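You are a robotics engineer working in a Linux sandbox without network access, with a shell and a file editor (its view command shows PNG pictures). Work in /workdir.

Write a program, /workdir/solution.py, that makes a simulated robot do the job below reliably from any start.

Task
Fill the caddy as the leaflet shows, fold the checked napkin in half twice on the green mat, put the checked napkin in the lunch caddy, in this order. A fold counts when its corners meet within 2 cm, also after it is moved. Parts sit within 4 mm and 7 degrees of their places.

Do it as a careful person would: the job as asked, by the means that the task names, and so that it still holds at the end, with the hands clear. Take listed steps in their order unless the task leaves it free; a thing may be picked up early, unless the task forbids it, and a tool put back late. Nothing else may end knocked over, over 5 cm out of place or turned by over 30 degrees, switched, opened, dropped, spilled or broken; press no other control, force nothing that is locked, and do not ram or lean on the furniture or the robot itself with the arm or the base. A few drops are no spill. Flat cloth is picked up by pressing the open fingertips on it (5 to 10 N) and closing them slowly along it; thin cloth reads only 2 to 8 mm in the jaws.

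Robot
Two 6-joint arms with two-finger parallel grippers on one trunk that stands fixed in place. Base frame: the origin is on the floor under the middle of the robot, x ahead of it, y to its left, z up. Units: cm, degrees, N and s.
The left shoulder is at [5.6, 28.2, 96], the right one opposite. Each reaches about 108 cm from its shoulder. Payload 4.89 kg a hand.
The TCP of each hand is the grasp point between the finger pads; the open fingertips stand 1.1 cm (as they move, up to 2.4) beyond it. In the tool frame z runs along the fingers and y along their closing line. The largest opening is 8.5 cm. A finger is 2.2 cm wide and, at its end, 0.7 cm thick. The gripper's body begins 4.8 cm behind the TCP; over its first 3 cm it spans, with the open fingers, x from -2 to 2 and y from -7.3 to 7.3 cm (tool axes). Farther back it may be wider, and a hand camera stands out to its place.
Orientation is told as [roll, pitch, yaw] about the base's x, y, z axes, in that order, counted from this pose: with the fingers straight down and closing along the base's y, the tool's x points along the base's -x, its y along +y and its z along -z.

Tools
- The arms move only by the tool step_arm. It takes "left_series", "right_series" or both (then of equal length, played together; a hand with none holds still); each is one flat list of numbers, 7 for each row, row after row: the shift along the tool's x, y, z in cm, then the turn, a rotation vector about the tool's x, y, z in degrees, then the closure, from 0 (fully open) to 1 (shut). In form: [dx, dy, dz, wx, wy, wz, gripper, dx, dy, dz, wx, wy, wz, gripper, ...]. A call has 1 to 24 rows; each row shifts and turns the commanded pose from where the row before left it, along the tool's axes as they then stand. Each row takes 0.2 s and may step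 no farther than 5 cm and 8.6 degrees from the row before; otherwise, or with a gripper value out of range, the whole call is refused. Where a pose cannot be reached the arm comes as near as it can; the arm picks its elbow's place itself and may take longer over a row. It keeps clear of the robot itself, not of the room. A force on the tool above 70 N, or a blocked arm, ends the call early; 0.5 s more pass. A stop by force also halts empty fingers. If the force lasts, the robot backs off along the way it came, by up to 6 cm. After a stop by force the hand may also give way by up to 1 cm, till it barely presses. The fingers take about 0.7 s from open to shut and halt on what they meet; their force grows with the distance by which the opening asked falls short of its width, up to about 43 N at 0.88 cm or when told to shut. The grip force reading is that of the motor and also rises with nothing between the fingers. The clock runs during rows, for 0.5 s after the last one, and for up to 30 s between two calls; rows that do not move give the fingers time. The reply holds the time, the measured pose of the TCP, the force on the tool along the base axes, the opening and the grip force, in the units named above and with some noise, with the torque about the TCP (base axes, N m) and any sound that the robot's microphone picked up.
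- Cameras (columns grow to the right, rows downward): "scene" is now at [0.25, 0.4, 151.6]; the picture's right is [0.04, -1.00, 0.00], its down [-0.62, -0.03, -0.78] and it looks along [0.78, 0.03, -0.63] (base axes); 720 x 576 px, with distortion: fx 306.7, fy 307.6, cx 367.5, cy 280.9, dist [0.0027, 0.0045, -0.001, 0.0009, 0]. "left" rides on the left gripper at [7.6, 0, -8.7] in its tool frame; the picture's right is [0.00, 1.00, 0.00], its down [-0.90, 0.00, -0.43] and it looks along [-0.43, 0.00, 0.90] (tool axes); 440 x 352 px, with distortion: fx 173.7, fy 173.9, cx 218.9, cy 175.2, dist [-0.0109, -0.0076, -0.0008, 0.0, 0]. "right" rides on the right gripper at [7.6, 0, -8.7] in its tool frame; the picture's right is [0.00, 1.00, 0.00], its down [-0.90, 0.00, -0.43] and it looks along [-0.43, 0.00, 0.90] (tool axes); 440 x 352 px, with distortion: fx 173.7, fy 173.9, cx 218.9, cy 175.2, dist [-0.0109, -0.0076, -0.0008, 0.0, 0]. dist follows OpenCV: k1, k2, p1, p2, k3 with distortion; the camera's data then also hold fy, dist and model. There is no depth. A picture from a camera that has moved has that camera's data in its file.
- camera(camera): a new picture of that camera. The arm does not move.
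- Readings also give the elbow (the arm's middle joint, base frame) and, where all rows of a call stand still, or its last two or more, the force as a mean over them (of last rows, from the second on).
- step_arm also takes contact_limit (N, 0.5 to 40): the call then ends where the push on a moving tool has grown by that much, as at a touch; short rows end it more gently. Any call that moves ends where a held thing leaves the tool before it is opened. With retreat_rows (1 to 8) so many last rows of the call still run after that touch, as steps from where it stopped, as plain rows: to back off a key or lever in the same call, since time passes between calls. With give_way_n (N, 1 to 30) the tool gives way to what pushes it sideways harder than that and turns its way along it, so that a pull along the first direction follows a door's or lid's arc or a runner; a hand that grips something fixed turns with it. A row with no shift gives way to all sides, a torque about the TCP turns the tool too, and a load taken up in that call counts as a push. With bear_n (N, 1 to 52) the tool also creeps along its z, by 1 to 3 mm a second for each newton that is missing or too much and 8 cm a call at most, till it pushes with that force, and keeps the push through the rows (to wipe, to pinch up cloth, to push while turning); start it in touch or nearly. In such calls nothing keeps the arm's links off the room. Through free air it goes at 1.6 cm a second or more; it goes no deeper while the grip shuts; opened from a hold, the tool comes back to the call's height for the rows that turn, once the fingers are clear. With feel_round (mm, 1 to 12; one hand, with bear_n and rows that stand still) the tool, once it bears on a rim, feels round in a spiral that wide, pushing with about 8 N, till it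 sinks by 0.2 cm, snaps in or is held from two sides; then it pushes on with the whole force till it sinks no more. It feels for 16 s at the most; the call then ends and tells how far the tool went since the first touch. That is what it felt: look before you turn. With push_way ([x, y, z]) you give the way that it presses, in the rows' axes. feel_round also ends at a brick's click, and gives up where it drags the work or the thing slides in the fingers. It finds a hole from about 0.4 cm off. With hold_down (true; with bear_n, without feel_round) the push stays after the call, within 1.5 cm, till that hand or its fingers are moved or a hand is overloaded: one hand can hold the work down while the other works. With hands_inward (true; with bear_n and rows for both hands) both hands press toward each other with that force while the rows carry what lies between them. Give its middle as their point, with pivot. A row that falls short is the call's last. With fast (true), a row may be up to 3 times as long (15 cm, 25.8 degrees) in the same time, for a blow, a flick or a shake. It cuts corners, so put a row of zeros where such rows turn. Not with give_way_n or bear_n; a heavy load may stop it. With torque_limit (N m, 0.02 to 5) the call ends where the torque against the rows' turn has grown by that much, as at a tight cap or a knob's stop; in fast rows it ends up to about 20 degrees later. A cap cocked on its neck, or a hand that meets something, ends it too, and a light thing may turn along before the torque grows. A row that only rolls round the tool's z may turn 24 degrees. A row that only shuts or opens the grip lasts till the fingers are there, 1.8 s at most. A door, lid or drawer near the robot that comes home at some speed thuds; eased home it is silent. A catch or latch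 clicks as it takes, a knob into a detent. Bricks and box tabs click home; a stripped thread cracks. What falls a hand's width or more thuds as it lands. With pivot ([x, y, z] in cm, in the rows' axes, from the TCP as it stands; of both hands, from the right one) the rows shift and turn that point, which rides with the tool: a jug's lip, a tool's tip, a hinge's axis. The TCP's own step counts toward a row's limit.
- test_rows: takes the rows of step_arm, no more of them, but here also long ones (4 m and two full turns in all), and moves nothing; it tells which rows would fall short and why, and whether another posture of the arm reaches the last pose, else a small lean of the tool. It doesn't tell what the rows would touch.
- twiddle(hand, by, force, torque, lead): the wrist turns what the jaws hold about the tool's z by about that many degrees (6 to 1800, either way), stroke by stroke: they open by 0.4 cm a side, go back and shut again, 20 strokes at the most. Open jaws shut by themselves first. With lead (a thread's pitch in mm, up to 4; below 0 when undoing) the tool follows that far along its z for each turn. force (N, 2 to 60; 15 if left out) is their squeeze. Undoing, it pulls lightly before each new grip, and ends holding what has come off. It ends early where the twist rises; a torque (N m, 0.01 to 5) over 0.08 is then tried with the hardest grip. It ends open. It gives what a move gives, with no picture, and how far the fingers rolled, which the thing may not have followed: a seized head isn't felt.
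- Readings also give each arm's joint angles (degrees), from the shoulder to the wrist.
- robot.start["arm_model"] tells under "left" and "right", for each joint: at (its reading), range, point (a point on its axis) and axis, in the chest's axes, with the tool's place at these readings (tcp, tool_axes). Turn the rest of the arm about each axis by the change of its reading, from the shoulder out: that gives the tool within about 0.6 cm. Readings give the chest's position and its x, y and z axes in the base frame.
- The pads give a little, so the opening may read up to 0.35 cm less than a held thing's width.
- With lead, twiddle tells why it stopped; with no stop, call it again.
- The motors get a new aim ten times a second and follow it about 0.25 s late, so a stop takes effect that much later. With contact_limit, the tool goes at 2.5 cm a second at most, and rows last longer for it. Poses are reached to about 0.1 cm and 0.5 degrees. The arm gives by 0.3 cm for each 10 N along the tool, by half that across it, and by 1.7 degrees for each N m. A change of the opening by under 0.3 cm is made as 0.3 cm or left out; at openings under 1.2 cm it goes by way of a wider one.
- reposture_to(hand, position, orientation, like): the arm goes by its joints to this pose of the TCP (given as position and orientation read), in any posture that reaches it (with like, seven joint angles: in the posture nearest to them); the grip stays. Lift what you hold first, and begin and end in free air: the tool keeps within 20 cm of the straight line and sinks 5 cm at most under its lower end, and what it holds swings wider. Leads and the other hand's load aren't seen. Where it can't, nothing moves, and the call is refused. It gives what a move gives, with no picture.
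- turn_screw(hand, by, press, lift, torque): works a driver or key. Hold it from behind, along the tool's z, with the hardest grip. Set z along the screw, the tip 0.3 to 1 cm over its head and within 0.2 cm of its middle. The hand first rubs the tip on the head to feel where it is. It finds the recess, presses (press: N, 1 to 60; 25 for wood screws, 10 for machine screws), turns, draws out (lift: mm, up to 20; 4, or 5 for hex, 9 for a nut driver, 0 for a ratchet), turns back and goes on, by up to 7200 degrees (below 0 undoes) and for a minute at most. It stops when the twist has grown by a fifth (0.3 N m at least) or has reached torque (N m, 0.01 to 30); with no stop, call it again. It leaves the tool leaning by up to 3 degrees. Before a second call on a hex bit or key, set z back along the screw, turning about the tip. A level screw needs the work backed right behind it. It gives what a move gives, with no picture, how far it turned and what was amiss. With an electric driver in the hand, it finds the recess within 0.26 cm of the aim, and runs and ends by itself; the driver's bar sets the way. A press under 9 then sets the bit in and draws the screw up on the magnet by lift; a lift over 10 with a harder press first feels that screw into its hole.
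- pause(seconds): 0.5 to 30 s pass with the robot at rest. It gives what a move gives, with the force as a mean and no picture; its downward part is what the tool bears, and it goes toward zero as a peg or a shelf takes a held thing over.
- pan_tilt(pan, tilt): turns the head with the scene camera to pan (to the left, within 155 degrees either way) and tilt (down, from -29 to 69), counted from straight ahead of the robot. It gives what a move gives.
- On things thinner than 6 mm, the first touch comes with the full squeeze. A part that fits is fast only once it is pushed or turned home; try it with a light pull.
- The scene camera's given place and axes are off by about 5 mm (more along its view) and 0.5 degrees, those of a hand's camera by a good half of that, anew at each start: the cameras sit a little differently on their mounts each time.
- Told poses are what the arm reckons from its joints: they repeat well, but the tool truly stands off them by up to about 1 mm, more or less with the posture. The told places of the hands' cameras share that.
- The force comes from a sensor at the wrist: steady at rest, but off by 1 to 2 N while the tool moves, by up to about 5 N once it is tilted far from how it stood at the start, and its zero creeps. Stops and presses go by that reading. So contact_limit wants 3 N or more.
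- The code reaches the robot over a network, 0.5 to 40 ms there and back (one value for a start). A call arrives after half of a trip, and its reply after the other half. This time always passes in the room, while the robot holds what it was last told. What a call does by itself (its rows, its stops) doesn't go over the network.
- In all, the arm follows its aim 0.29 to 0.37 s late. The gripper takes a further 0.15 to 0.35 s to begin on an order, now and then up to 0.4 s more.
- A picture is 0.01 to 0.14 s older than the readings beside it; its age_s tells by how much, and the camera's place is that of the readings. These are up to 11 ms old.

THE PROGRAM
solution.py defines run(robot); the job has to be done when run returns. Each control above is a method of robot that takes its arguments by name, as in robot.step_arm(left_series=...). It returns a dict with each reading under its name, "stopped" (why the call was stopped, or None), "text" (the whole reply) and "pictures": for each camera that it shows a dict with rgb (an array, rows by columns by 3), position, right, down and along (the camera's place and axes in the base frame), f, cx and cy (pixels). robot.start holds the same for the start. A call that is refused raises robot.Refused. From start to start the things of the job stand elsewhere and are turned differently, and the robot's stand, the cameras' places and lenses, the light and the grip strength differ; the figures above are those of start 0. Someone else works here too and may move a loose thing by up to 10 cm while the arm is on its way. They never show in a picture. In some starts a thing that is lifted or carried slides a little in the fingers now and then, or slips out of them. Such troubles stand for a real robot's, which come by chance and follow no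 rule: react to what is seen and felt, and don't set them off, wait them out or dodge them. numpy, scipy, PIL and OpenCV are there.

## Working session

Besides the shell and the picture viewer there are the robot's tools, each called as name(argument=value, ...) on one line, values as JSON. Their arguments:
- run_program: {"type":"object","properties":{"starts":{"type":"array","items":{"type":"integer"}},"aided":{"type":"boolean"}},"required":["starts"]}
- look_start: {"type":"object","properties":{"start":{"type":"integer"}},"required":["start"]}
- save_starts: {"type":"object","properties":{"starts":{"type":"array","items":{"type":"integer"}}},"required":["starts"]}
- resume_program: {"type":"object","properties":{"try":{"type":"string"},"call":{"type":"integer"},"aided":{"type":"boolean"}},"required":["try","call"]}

Start 0 reads:
time_s: 0.0
left_position: [65.84, 26.58, 102.73]
left_orientation: [0.0, 0.0, -0.1]
left_force: [0.0, 0.0, 0.0]
left_torque: [0.0, 0.0, 0.0]
left_grip_width: 8.51
left_gripper_force: 0.1
left_joint angles: [1.9, 16.9, 0.0, 87.5, 104.4, 90.0, 1.8]
left_elbow: [18.3, 40.9, 136.69]
right_position: [55.55, -28.2, 102.63]
right_orientation: [0.0, 0.0, -0.1]
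right_force: [0.0, 0.0, 0.0]
right_torque: [0.0, 0.0, 0.0]
right_grip_width: 8.51
right_gripper_force: 0.1
right_joint angles: [0.5, 3.0, 0.0, 104.2, 107.2, 90.0, 0.5]
right_elbow: [8.21, -41.3, 138.38]
chest position: [0.0, -0.02, 96.02]
chest axes: [[1.0, -0.0004, 0.0], [0.0004, 1.0, 0.0], [0.0, 0.0, 1.0]]
head pan, tilt: [2.6, 38.7]
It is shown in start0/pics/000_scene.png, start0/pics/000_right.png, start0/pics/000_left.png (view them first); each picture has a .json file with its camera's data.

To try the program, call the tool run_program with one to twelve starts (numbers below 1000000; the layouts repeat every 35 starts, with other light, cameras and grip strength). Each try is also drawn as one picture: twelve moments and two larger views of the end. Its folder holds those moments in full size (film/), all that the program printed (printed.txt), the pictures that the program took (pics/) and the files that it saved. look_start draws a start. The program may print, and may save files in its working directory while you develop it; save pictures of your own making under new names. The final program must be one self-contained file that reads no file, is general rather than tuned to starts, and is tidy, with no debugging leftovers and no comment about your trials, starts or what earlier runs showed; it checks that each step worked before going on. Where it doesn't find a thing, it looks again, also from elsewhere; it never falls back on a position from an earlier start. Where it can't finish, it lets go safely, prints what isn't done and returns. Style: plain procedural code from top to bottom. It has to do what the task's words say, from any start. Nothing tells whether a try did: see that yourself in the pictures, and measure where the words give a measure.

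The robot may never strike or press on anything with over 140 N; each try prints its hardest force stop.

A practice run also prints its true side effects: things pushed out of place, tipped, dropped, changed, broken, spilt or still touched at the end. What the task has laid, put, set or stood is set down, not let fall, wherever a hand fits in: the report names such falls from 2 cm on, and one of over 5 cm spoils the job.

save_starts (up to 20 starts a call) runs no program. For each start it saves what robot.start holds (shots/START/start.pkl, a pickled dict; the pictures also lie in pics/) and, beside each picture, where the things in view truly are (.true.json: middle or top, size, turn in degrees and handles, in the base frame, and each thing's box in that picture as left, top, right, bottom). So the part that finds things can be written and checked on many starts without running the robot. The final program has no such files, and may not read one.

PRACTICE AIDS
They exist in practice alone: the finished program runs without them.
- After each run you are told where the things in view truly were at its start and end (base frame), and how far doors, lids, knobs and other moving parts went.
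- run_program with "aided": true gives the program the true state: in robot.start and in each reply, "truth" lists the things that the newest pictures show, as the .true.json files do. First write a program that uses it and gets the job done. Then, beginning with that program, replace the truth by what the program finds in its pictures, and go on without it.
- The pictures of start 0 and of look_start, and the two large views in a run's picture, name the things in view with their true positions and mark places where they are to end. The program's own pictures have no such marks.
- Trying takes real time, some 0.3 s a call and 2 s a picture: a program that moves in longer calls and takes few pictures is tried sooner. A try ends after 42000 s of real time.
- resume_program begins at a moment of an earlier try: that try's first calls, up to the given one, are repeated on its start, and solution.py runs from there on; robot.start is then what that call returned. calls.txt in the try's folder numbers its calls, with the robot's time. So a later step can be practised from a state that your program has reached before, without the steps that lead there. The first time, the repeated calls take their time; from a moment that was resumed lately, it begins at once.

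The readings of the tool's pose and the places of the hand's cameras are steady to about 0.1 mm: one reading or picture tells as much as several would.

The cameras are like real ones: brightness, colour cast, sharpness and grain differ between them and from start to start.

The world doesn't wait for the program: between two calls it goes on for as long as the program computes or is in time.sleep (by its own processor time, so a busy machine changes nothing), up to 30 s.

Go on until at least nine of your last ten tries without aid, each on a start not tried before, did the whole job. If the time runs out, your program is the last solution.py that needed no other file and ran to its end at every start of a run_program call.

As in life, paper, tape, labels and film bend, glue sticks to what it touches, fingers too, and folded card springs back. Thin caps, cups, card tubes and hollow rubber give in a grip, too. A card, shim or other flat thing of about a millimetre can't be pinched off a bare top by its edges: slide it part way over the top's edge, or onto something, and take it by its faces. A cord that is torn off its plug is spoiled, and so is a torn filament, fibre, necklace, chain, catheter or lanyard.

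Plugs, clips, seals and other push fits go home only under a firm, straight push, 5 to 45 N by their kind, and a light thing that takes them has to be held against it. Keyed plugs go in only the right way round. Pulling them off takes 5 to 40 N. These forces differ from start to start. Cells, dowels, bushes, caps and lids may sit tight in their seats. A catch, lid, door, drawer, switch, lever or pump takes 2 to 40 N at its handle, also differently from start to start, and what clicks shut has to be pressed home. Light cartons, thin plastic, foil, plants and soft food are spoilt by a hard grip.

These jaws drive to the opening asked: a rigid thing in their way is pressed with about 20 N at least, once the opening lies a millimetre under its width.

```bash
cd /workdir; ls -laR . | head -50; cat start0/pics/*.json; nproc; python3 -c "import cv2, scipy, numpy, sys; print(cv2.__version__, scipy.__version__, numpy.__version__, sys.version)"
```

```text
.:
total 16
drwxr-xr-x  4 agent agent 4096 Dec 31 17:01 .
drwxr-xr-x 22 root  root  4096 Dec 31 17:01 ..
drwxr-xr-x  2 agent agent 4096 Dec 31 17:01 pics
drwxr-xr-x  3 agent agent 4096 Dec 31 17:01 start0

./pics:
total 8
drwxr-xr-x 2 agent agent 4096 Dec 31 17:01 .
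drwxr-xr-x 4 agent agent 4096 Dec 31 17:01 ..

./start0:
total 12
drwxr-xr-x 3 agent agent 4096 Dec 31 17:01 .
drwxr-xr-x 4 agent agent 4096 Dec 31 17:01 ..
drwxr-xr-x 2 agent agent 4096 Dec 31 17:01 pics

./start0/pics:
total 1248
drwxr-xr-x 2 agent agent   4096 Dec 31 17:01 .
drwxr-xr-x 3 agent agent   4096 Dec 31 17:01 ..
-rw-r--r-- 1 agent agent    269 Jan  1  1970 000_left.json
-rw-r--r-- 1 agent agent 245450 Jan  1  1970 000_left.png
-rw-r--r-- 1 agent agent    271 Jan  1  1970 000_right.json
-rw-r--r-- 1 agent agent 271404 Jan  1  1970 000_right.png
-rw-r--r-- 1 agent agent    267 Jan  1  1970 000_scene.json
-rw-r--r-- 1 agent agent 734453 Jan  1  1970 000_scene.png
{"position": [58.18, 26.51, 111.35], "right": [0.0012, 1.0, 0.0002], "down": [0.903, -0.0012, 0.4298], "along": [0.4298, -0.0003, -0.903], "f": 173.7, "cx": 218.9, "cy": 175.2, "fy": 173.9, "dist": [-0.0109, -0.0076, -0.0008, 0.0, 0], "model": "radial", "age_s": 0.116}{"position": [47.98, -28.09, 111.19], "right": [0.0006, 1.0, 0.0013], "down": [0.9029, -0.0011, 0.4298], "along": [0.4298, 0.0008, -0.9029], "f": 173.7, "cx": 218.9, "cy": 175.2, "fy": 173.9, "dist": [-0.0109, -0.0076, -0.0008, 0.0, 0], "model": "radial", "age_s": 0.111}{"position": [0.25, 0.4, 151.6], "right": [0.0447, -0.999, 0.0], "down": [-0.6248, -0.028, -0.7803], "along": [0.7795, 0.0349, -0.6254], "f": 306.7, "cx": 367.5, "cy": 280.9, "fy": 307.6, "dist": [0.0027, 0.0045, -0.001, 0.0009, 0], "model": "radial", "age_s": 0.122}2
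4.12.0 1.16.1 2.3.5 3.13.15 (main, Aug  5 2026, 12:25:43) [GCC 15.3.0]
```

View /workdir/start0/pics/000_scene.png

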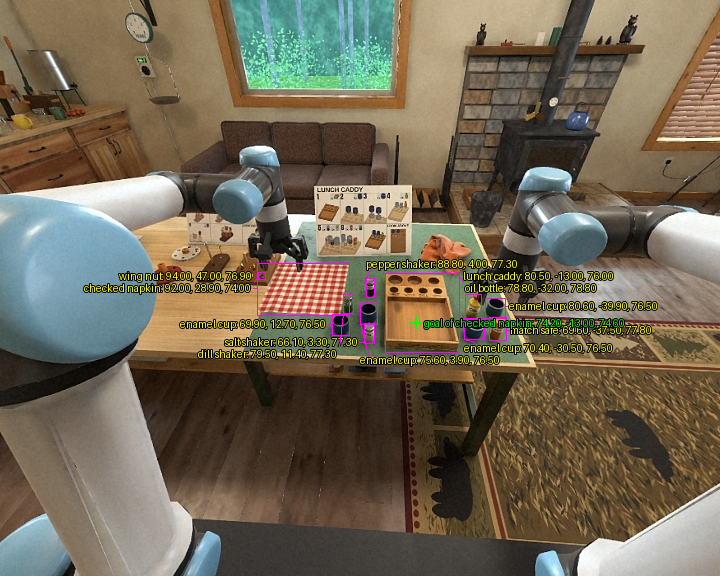

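View /workdir/start0/pics/000_right.png

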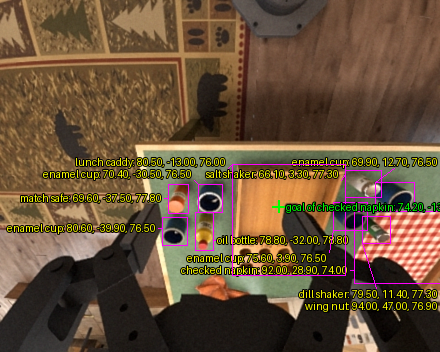

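View /workdir/start0/pics/000_left.png

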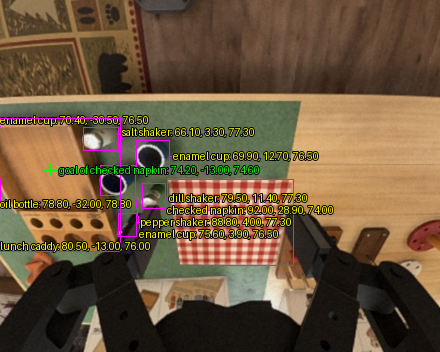

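save_starts(starts=[0,1,2,3,4,5,6,7,8,9,10,11,12,13,14,15,16,17,18,19])

```text
shots/0: start.pkl, pics/000_scene.true.json, pics/000_right.true.json, pics/000_left.true.json
shots/1: start.pkl, pics/000_scene.true.json, pics/000_right.true.json, pics/000_left.true.json
shots/2: start.pkl, pics/000_scene.true.json, pics/000_right.true.json, pics/000_left.true.json
shots/3: start.pkl, pics/000_scene.true.json, pics/000_right.true.json, pics/000_left.true.json
shots/4: start.pkl, pics/000_scene.true.json, pics/000_right.true.json, pics/000_left.true.json
shots/5: start.pkl, pics/000_scene.true.json, pics/000_right.true.json, pics/000_left.true.json
shots/6: start.pkl, pics/000_scene.true.json, pics/000_right.true.json, pics/000_left.true.json
shots/7: start.pkl, pics/000_scene.true.json, pics/000_right.true.json, pics/000_left.true.json
shots/8: start.pkl, pics/000_scene.true.json, pics/000_right.true.json, pics/000_left.true.json
shots/9: start.pkl, pics/000_scene.true.json, pics/000_right.true.json, pics/000_left.true.json
shots/10: start.pkl, pics/000_scene.true.json, pics/000_right.true.json, pics/000_left.true.json
shots/11: start.pkl, pics/000_scene.true.json, pics/000_right.true.json, pics/000_left.true.json
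shots/12: start.pkl, pics/000_scene.true.json, pics/000_right.true.json, pics/000_left.true.json
shots/13: start.pkl, pics/000_scene.true.json, pics/000_right.true.json, pics/000_left.true.json
shots/14: start.pkl, pics/000_scene.true.json, pics/000_right.true.json, pics/000_left.true.json
shots/15: start.pkl, pics/000_scene.true.json, pics/000_right.true.json, pics/000_left.true.json
shots/16: start.pkl, pics/000_scene.true.json, pics/000_right.true.json, pics/000_left.true.json
shots/17: start.pkl, pics/000_scene.true.json, pics/000_right.true.json, pics/000_left.true.json
shots/18: start.pkl, pics/000_scene.true.json, pics/000_right.true.json, pics/000_left.true.json
shots/19: start.pkl, pics/000_scene.true.json, pics/000_right.true.json, pics/000_left.true.json
```

look_start(start=1)

```text
time_s: 0.0
left_position: [59.09, 27.79, 108.92]
left_orientation: [0.0, -0.1, 0.0]
left_force: [0.0, 0.0, 0.0]
left_torque: [0.0, 0.0, 0.0]
left_grip_width: 8.51
left_gripper_force: 0.0
left_joint angles: [0.8, 5.9, 0.0, 91.7, 97.7, 90.0, 0.8]
left_elbow: [10.4, 41.21, 138.31]
right_position: [55.85, -23.03, 108.59]
right_orientation: [0.0, 0.0, -0.1]
right_force: [0.0, 0.0, 0.0]
right_torque: [0.0, 0.0, 0.0]
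right_grip_width: 8.51
right_gripper_force: 0.1
right_joint angles: [6.3, 3.9, 0.0, 94.3, 98.2, 90.0, 6.3]
right_elbow: [8.8, -40.99, 138.41]
chest position: [-0.01, 0.01, 96.01]
chest axes: [[1.0, -0.0004, 0.0], [0.0004, 1.0, 0.0], [0.0, 0.0, 1.0]]
head pan, tilt: [-3.5, 44.6]
pictures: runs/002_start1/pics/000_scene.png, runs/002_start1/pics/000_right.png, runs/002_start1/pics/000_left.png
```

```bash
cd /workdir; ls shots/0 shots/0/pics; cat shots/0/pics/000_scene.true.json; echo; cat shots/1/pics/000_scene.true.json; python3 -c "
import pickle
s=pickle.load(open('shots/0/start.pkl','rb'))
for k,v in s.items():
    if k=='pictures':
        for c,p in v.items(): print(c,{a:(b if a!='rgb' else b.shape) for a,b in p.items()})
    else: print(k,':',v)
"
```

```text
shots/0:
pics
start.pkl

shots/0/pics:
000_left.json
000_left.png
000_left.true.json
000_right.json
000_right.png
000_right.true.json
000_scene.json
000_scene.png
000_scene.true.json
{"time_s": 0.0, "things": [{"name": "salt shaker", "centre": [66.1, 3.3, 77.3], "size": [3.2, 3.2, 6.7], "yaw": -88.0, "tilt": 0, "foot_top_z": [74.0, 80.7], "box": [364, 323, 374, 343]}, {"name": "pepper shaker", "centre": [88.8, 4.0, 77.3], "size": [3.2, 3.2, 6.7], "yaw": -79.0, "tilt": 0, "foot_top_z": [74.0, 80.7], "box": [366, 278, 374, 297]}, {"name": "dill shaker", "centre": [79.5, 11.4, 77.3], "size": [3.2, 3.2, 6.7], "yaw": -102.0, "tilt": 0, "foot_top_z": [74.0, 80.7], "box": [343, 294, 353, 313]}, {"name": "match safe", "centre": [69.6, -37.5, 77.8], "size": [3.3, 3.3, 7.6], "yaw": -98.0, "tilt": 0, "foot_top_z": [74.0, 81.6], "box": [489, 317, 506, 340]}, {"name": "oil bottle", "centre": [78.8, -32.0, 78.8], "size": [4.0, 4.0, 9.7], "yaw": -109.0, "tilt": 0, "foot_top_z": [74.0, 83.7], "box": [465, 294, 481, 319]}, {"name":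 "enamel cup", "centre": [69.9, 12.7, 76.5], "size": [5.4, 5.4, 5.0], "yaw": -92.0, "tilt": 0, "foot_top_z": [74.0, 79.0], "box": [332, 314, 349, 335]}, {"name": "enamel cup", "centre": [75.6, 3.9, 76.5], "size": [5.4, 5.4, 5.0], "yaw": -85.0, "tilt": 0, "foot_top_z": [74.0, 79.0], "box": [360, 303, 377, 324]}, {"name": "enamel cup", "centre": [70.4, -30.5, 76.5], "size": [5.4, 5.4, 5.0], "yaw": -74.0, "tilt": 0, "foot_top_z": [74.0, 79.0], "box": [464, 318, 484, 339]}, {"name": "enamel cup", "centre": [80.6, -39.9, 76.5], "size": [5.4, 5.4, 5.0], "yaw": -93.0, "tilt": 0, "foot_top_z": [74.0, 79.0], "box": [485, 298, 505, 318]}, {"name": "checked napkin", "centre": [92.0, 28.9, 74.0], "corners": [[77.0, 14.0, 74.0], [107.0, 13.9, 74.0], [107.0, 44.0, 74.0], [77.0, 43.8, 74.2]], "top_z": 74.4, "own_corners": [[77.0, 43.8, 74.2], [77.0, 14.0, 74.0], [107.0, 13.9, 74.0], [107.0, 44.0, 74.0]], "lies_open": 1.0, "box": [257, 263, 349, 315]}, {"name": "green mat", "top": [102.5, -1.5, 74.0], "size": [88.0, 85.6], "yaw": -90.0}, {"name": "lunch caddy", "top": [74.2, -13.0, 74.6], "size": [20.6, 20.4], "yaw": -90.0}, {"name": "lunch caddy", "centre": [80.5, -13.0, 76.0], "size": [22.6, 35.0, 4.0], "yaw": -90.0, "tilt": 0, "foot_top_z": [74.0, 78.0], "box": [385, 273, 459, 352]}, {"name": "wing nut", "centre": [94.0, 47.0, 76.9], "size": [3.8, 1.7, 1.9], "yaw": -10.0, "tilt": 0, "foot_top_z": [76.0, 77.9], "box": [258, 272, 265, 279]}]}
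{"time_s": 0.0, "things": [{"name": "salt shaker", "centre": [66.3, 2.8, 77.3], "size": [3.2, 3.2, 6.7], "yaw": -80.0, "tilt": 0, "foot_top_z": [74.0, 80.7], "box": [337, 288, 350, 314]}, {"name": "pepper shaker", "centre": [88.1, 6.2, 77.3], "size": [3.2, 3.2, 6.7], "yaw": -117.0, "tilt": 0, "foot_top_z": [74.0, 80.7], "box": [326, 237, 338, 260]}, {"name": "dill shaker", "centre": [74.7, 10.6, 77.3], "size": [3.2, 3.2, 6.7], "yaw": -92.0, "tilt": 0, "foot_top_z": [74.0, 80.7], "box": [309, 268, 322, 292]}, {"name": "match safe", "centre": [73.4, -38.5, 77.8], "size": [3.3, 3.3, 7.6], "yaw": -93.0, "tilt": 0, "foot_top_z": [74.0, 81.6], "box": [482, 262, 499, 288]}, {"name": "oil bottle", "centre": [80.8, -32.1, 78.8], "size": [4.0, 4.0, 9.7], "yaw": -84.0, "tilt": 0, "foot_top_z": [74.0, 83.7], "box": [452, 241, 470, 269]}, {"name": "enamel cup", "centre": [68.5, 12.1, 76.5], "size": [5.4, 5.4, 5.0], "yaw": -95.0, "tilt": 0, "foot_top_z": [74.0, 79.0], "box": [299, 285, 321, 311]}, {"name": "enamel cup", "centre": [75.5, 3.4, 76.5], "size": [5.4, 5.4, 5.0], "yaw": -85.0, "tilt": 0, "foot_top_z": [74.0, 79.0], "box": [331, 266, 351, 290]}, {"name": "enamel cup", "centre": [73.9, -30.6, 76.5], "size": [5.4, 5.4, 5.0], "yaw": -85.0, "tilt": 0, "foot_top_z": [74.0, 79.0], "box": [450, 266, 472, 290]}, {"name": "enamel cup", "centre": [82.0, -39.0, 76.5], "size": [5.4, 5.4, 5.0], "yaw": -93.0, "tilt": 0, "foot_top_z": [74.0, 79.0], "box": [472, 247, 493, 270]}, {"name": "checked napkin", "centre": [97.6, 24.5, 74.0], "corners": [[83.2, 9.0, 74.0], [113.2, 10.1, 74.0], [112.0, 40.1, 74.0], [82.1, 38.9, 74.2]], "top_z": 74.4, "own_corners": [[82.1, 38.9, 74.2], [83.2, 9.0, 74.0], [113.2, 10.1, 74.0], [112.0, 40.1, 74.0]], "lies_open": 1.0, "box": [224, 212, 324, 273]}, {"name":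 "green mat", "top": [102.5, -1.5, 74.0], "size": [88.0, 85.6], "yaw": -90.0}, {"name": "lunch caddy", "top": [74.2, -13.0, 74.6], "size": [20.6, 20.4], "yaw": -90.0}, {"name": "lunch caddy", "centre": [80.5, -13.0, 76.0], "size": [22.6, 35.0, 4.0], "yaw": -90.0, "tilt": 0, "foot_top_z": [74.0, 78.0], "box": [358, 227, 447, 318]}]}stopped : None
text : time_s: 0.0
left_position: [65.84, 26.58, 102.73]
left_orientation: [0.0, 0.0, -0.1]
left_force: [0.0, 0.0, 0.0]
left_torque: [0.0, 0.0, 0.0]
left_grip_width: 8.51
left_gripper_force: 0.1
left_joint angles: [1.9, 16.9, 0.0, 87.5, 104.4, 90.0, 1.8]
left_elbow: [18.3, 40.9, 136.69]
right_position: [55.55, -28.2, 102.63]
right_orientation: [0.0, 0.0, -0.1]
right_force: [0.0, 0.0, 0.0]
right_torque: [0.0, 0.0, 0.0]
right_grip_width: 8.51
right_gripper_force: 0.1
right_joint angles: [0.5, 3.0, 0.0, 104.2, 107.2, 90.0, 0.5]
right_elbow: [8.21, -41.3, 138.38]
chest position: [0.0, -0.02, 96.02]
chest axes: [[1.0, -0.0004, 0.0], [0.0004, 1.0, 0.0], [0.0, 0.0, 1.0]]
head pan, tilt: [2.6, 38.7]
time_s : 0.0
left_position : [65.84, 26.58, 102.73]
left_orientation : [0.0, 0.0, -0.1]
left_force : [0.0, 0.0, 0.0]
left_torque : [0.0, 0.0, 0.0]
left_grip_width : 8.51
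left_gripper_force : 0.1
left_joint angles : [1.9, 16.9, 0.0, 87.5, 104.4, 90.0, 1.8]
left_elbow : [18.3, 40.9, 136.69]
right_position : [55.55, -28.2, 102.63]
right_orientation : [0.0, 0.0, -0.1]
right_force : [0.0, 0.0, 0.0]
right_torque : [0.0, 0.0, 0.0]
right_grip_width : 8.51
right_gripper_force : 0.1
right_joint angles : [0.5, 3.0, 0.0, 104.2, 107.2, 90.0, 0.5]
right_elbow : [8.21, -41.3, 138.38]
chest position : [0.0, -0.02, 96.02]
chest axes : [[1.0, -0.0004, 0.0], [0.0004, 1.0, 0.0], [0.0, 0.0, 1.0]]
head pan, tilt : [2.6, 38.7]
scene {'position': array([  0.25,   0.4 , 151.6 ]), 'right': array([ 0.0447, -0.999 ,  0.    ]), 'down': array([-0.6248, -0.028 , -0.7803]), 'along': array([ 0.7795,  0.0349, -0.6254]), 'f': 306.7, 'cx': 367.5, 'cy': 280.9, 'fy': 307.6, 'dist': array([ 0.0027,  0.0045, -0.001 ,  0.0009,  0.    ]), 'model': 'radial', 'age_s': 0.122, 'rgb': (576, 720, 3)}
right {'position': array([ 47.98, -28.09, 111.19]), 'right': array([6.0e-04, 1.0e+00, 1.3e-03]), 'down': array([ 0.9029, -0.0011,  0.4298]), 'along': array([ 4.298e-01,  8.000e-04, -9.029e-01]), 'f': 173.7, 'cx': 218.9, 'cy': 175.2, 'fy': 173.9, 'dist': array([-0.0109, -0.0076, -0.0008,  0.    ,  0.    ]), 'model': 'radial', 'age_s': 0.111, 'rgb': (352, 440, 3)}
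left {'position': array([ 58.18,  26.51, 111.35]), 'right': array([1.2e-03, 1.0e+00, 2.0e-04]), 'down': array([ 0.903 , -0.0012,  0.4298]), 'along': array([ 4.298e-01, -3.000e-04, -9.030e-01]), 'f': 173.7, 'cx': 218.9, 'cy': 175.2, 'fy': 173.9, 'dist': array([-0.0109, -0.0076, -0.0008,  0.    ,  0.    ]), 'model': 'radial', 'age_s': 0.116, 'rgb': (352, 440, 3)}
arm_model : {'left': {'at': [1.89, 16.87, 0.0, 87.52, 104.38, 89.97, 1.82], 'range': [[-170.0, 170.0], [-95.0, 112.0], [0.0, 0.0], [2.0, 164.0], [-66.0, 273.0], [-170.0, 170.0], [-175.0, 175.0]], 'point': [[6.0, 42.0, 0.0], [5.55, 28.21, 0.0], [5.55, 28.21, 0.0], [18.3, 40.89, 40.67], [56.25, 39.64, 30.93], [55.83, 26.95, 30.93], [65.83, 26.61, 20.93]], 'axis': [[0.0, 0.0, -1.0], [0.033, 0.9995, 0.0], [0.0, 0.0, 0.0], [0.033, 0.9995, 0.0], [-0.033, -0.9995, 0.0], [0.9995, -0.033, -0.0001], [0.0002, 0.0006, 1.0]], 'slides': [False, False, False, False, False, False, False], 'tcp': [65.83, 26.6, 6.72], 'tool_axes': [[-1.0, 0.0013, 0.0002], [0.0013, 1.0, -0.0006], [-0.0002, -0.0006, -1.0]]}, 'right': {'at': [0.5, 3.02, 0.0, 104.17, 107.18, 89.99, 0.54], 'range': [[-170.0, 170.0], [-95.0, 112.0], [0.0, 0.0], [2.0, 164.0], [-66.0, 273.0], [-170.0, 170.0], [-175.0, 175.0]], 'point': [[6.0, -42.0, 0.0], [5.88, -28.2, 0.0], [5.88, -28.2, 0.0], [8.24, -41.28, 42.44], [45.68, -40.96, 30.85], [45.57, -28.26, 30.85], [55.57, -28.17, 20.85]], 'axis': [[0.0, 0.0, 1.0], [-0.0087, 1.0, 0.0], [0.0, 0.0, 0.0], [-0.0087, 1.0, 0.0], [0.0087, -1.0, 0.0], [-1.0, -0.0087, 0.0003], [-0.0003, 0.0002, -1.0]], 'slides': [False, False, False, False, False, False, False], 'tcp': [55.56, -28.17, 6.65], 'tool_axes': [[-1.0, 0.0008, 0.0003], [0.0008, 1.0, 0.0002], [-0.0003, 0.0002, -1.0]]}}
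```

View /workdir/runs/002_start1/pics/000_scene.png

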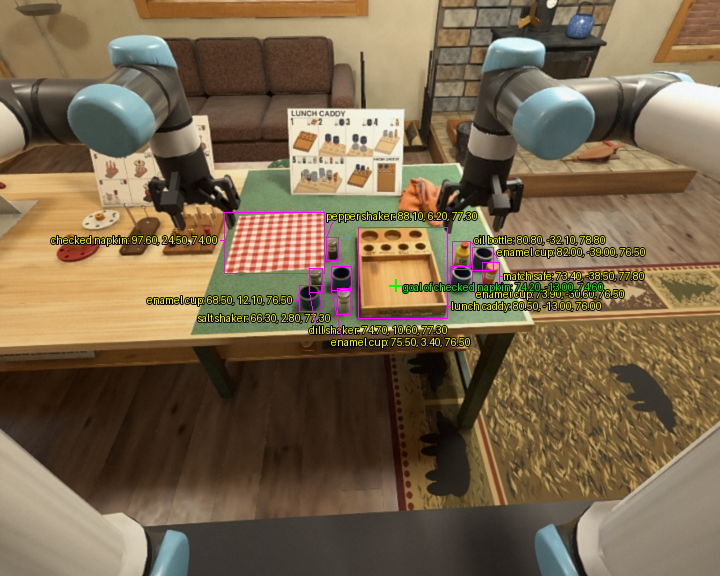

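save_starts(starts=[20,21,22,23,24,25,26,27,28,29,30,31,32,33,34])

```text
shots/20: start.pkl, pics/000_scene.true.json, pics/000_right.true.json, pics/000_left.true.json
shots/21: start.pkl, pics/000_scene.true.json, pics/000_right.true.json, pics/000_left.true.json
shots/22: start.pkl, pics/000_scene.true.json, pics/000_right.true.json, pics/000_left.true.json
shots/23: start.pkl, pics/000_scene.true.json, pics/000_right.true.json, pics/000_left.true.json
shots/24: start.pkl, pics/000_scene.true.json, pics/000_right.true.json, pics/000_left.true.json
shots/25: start.pkl, pics/000_scene.true.json, pics/000_right.true.json, pics/000_left.true.json
shots/26: start.pkl, pics/000_scene.true.json, pics/000_right.true.json, pics/000_left.true.json
shots/27: start.pkl, pics/000_scene.true.json, pics/000_right.true.json, pics/000_left.true.json
shots/28: start.pkl, pics/000_scene.true.json, pics/000_right.true.json, pics/000_left.true.json
shots/29: start.pkl, pics/000_scene.true.json, pics/000_right.true.json, pics/000_left.true.json
shots/30: start.pkl, pics/000_scene.true.json, pics/000_right.true.json, pics/000_left.true.json
shots/31: start.pkl, pics/000_scene.true.json, pics/000_right.true.json, pics/000_left.true.json
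shots/32: start.pkl, pics/000_scene.true.json, pics/000_right.true.json, pics/000_left.true.json
shots/33: start.pkl, pics/000_scene.true.json, pics/000_right.true.json, pics/000_left.true.json
shots/34: start.pkl, pics/000_scene.true.json, pics/000_right.true.json, pics/000_left.true.json
```

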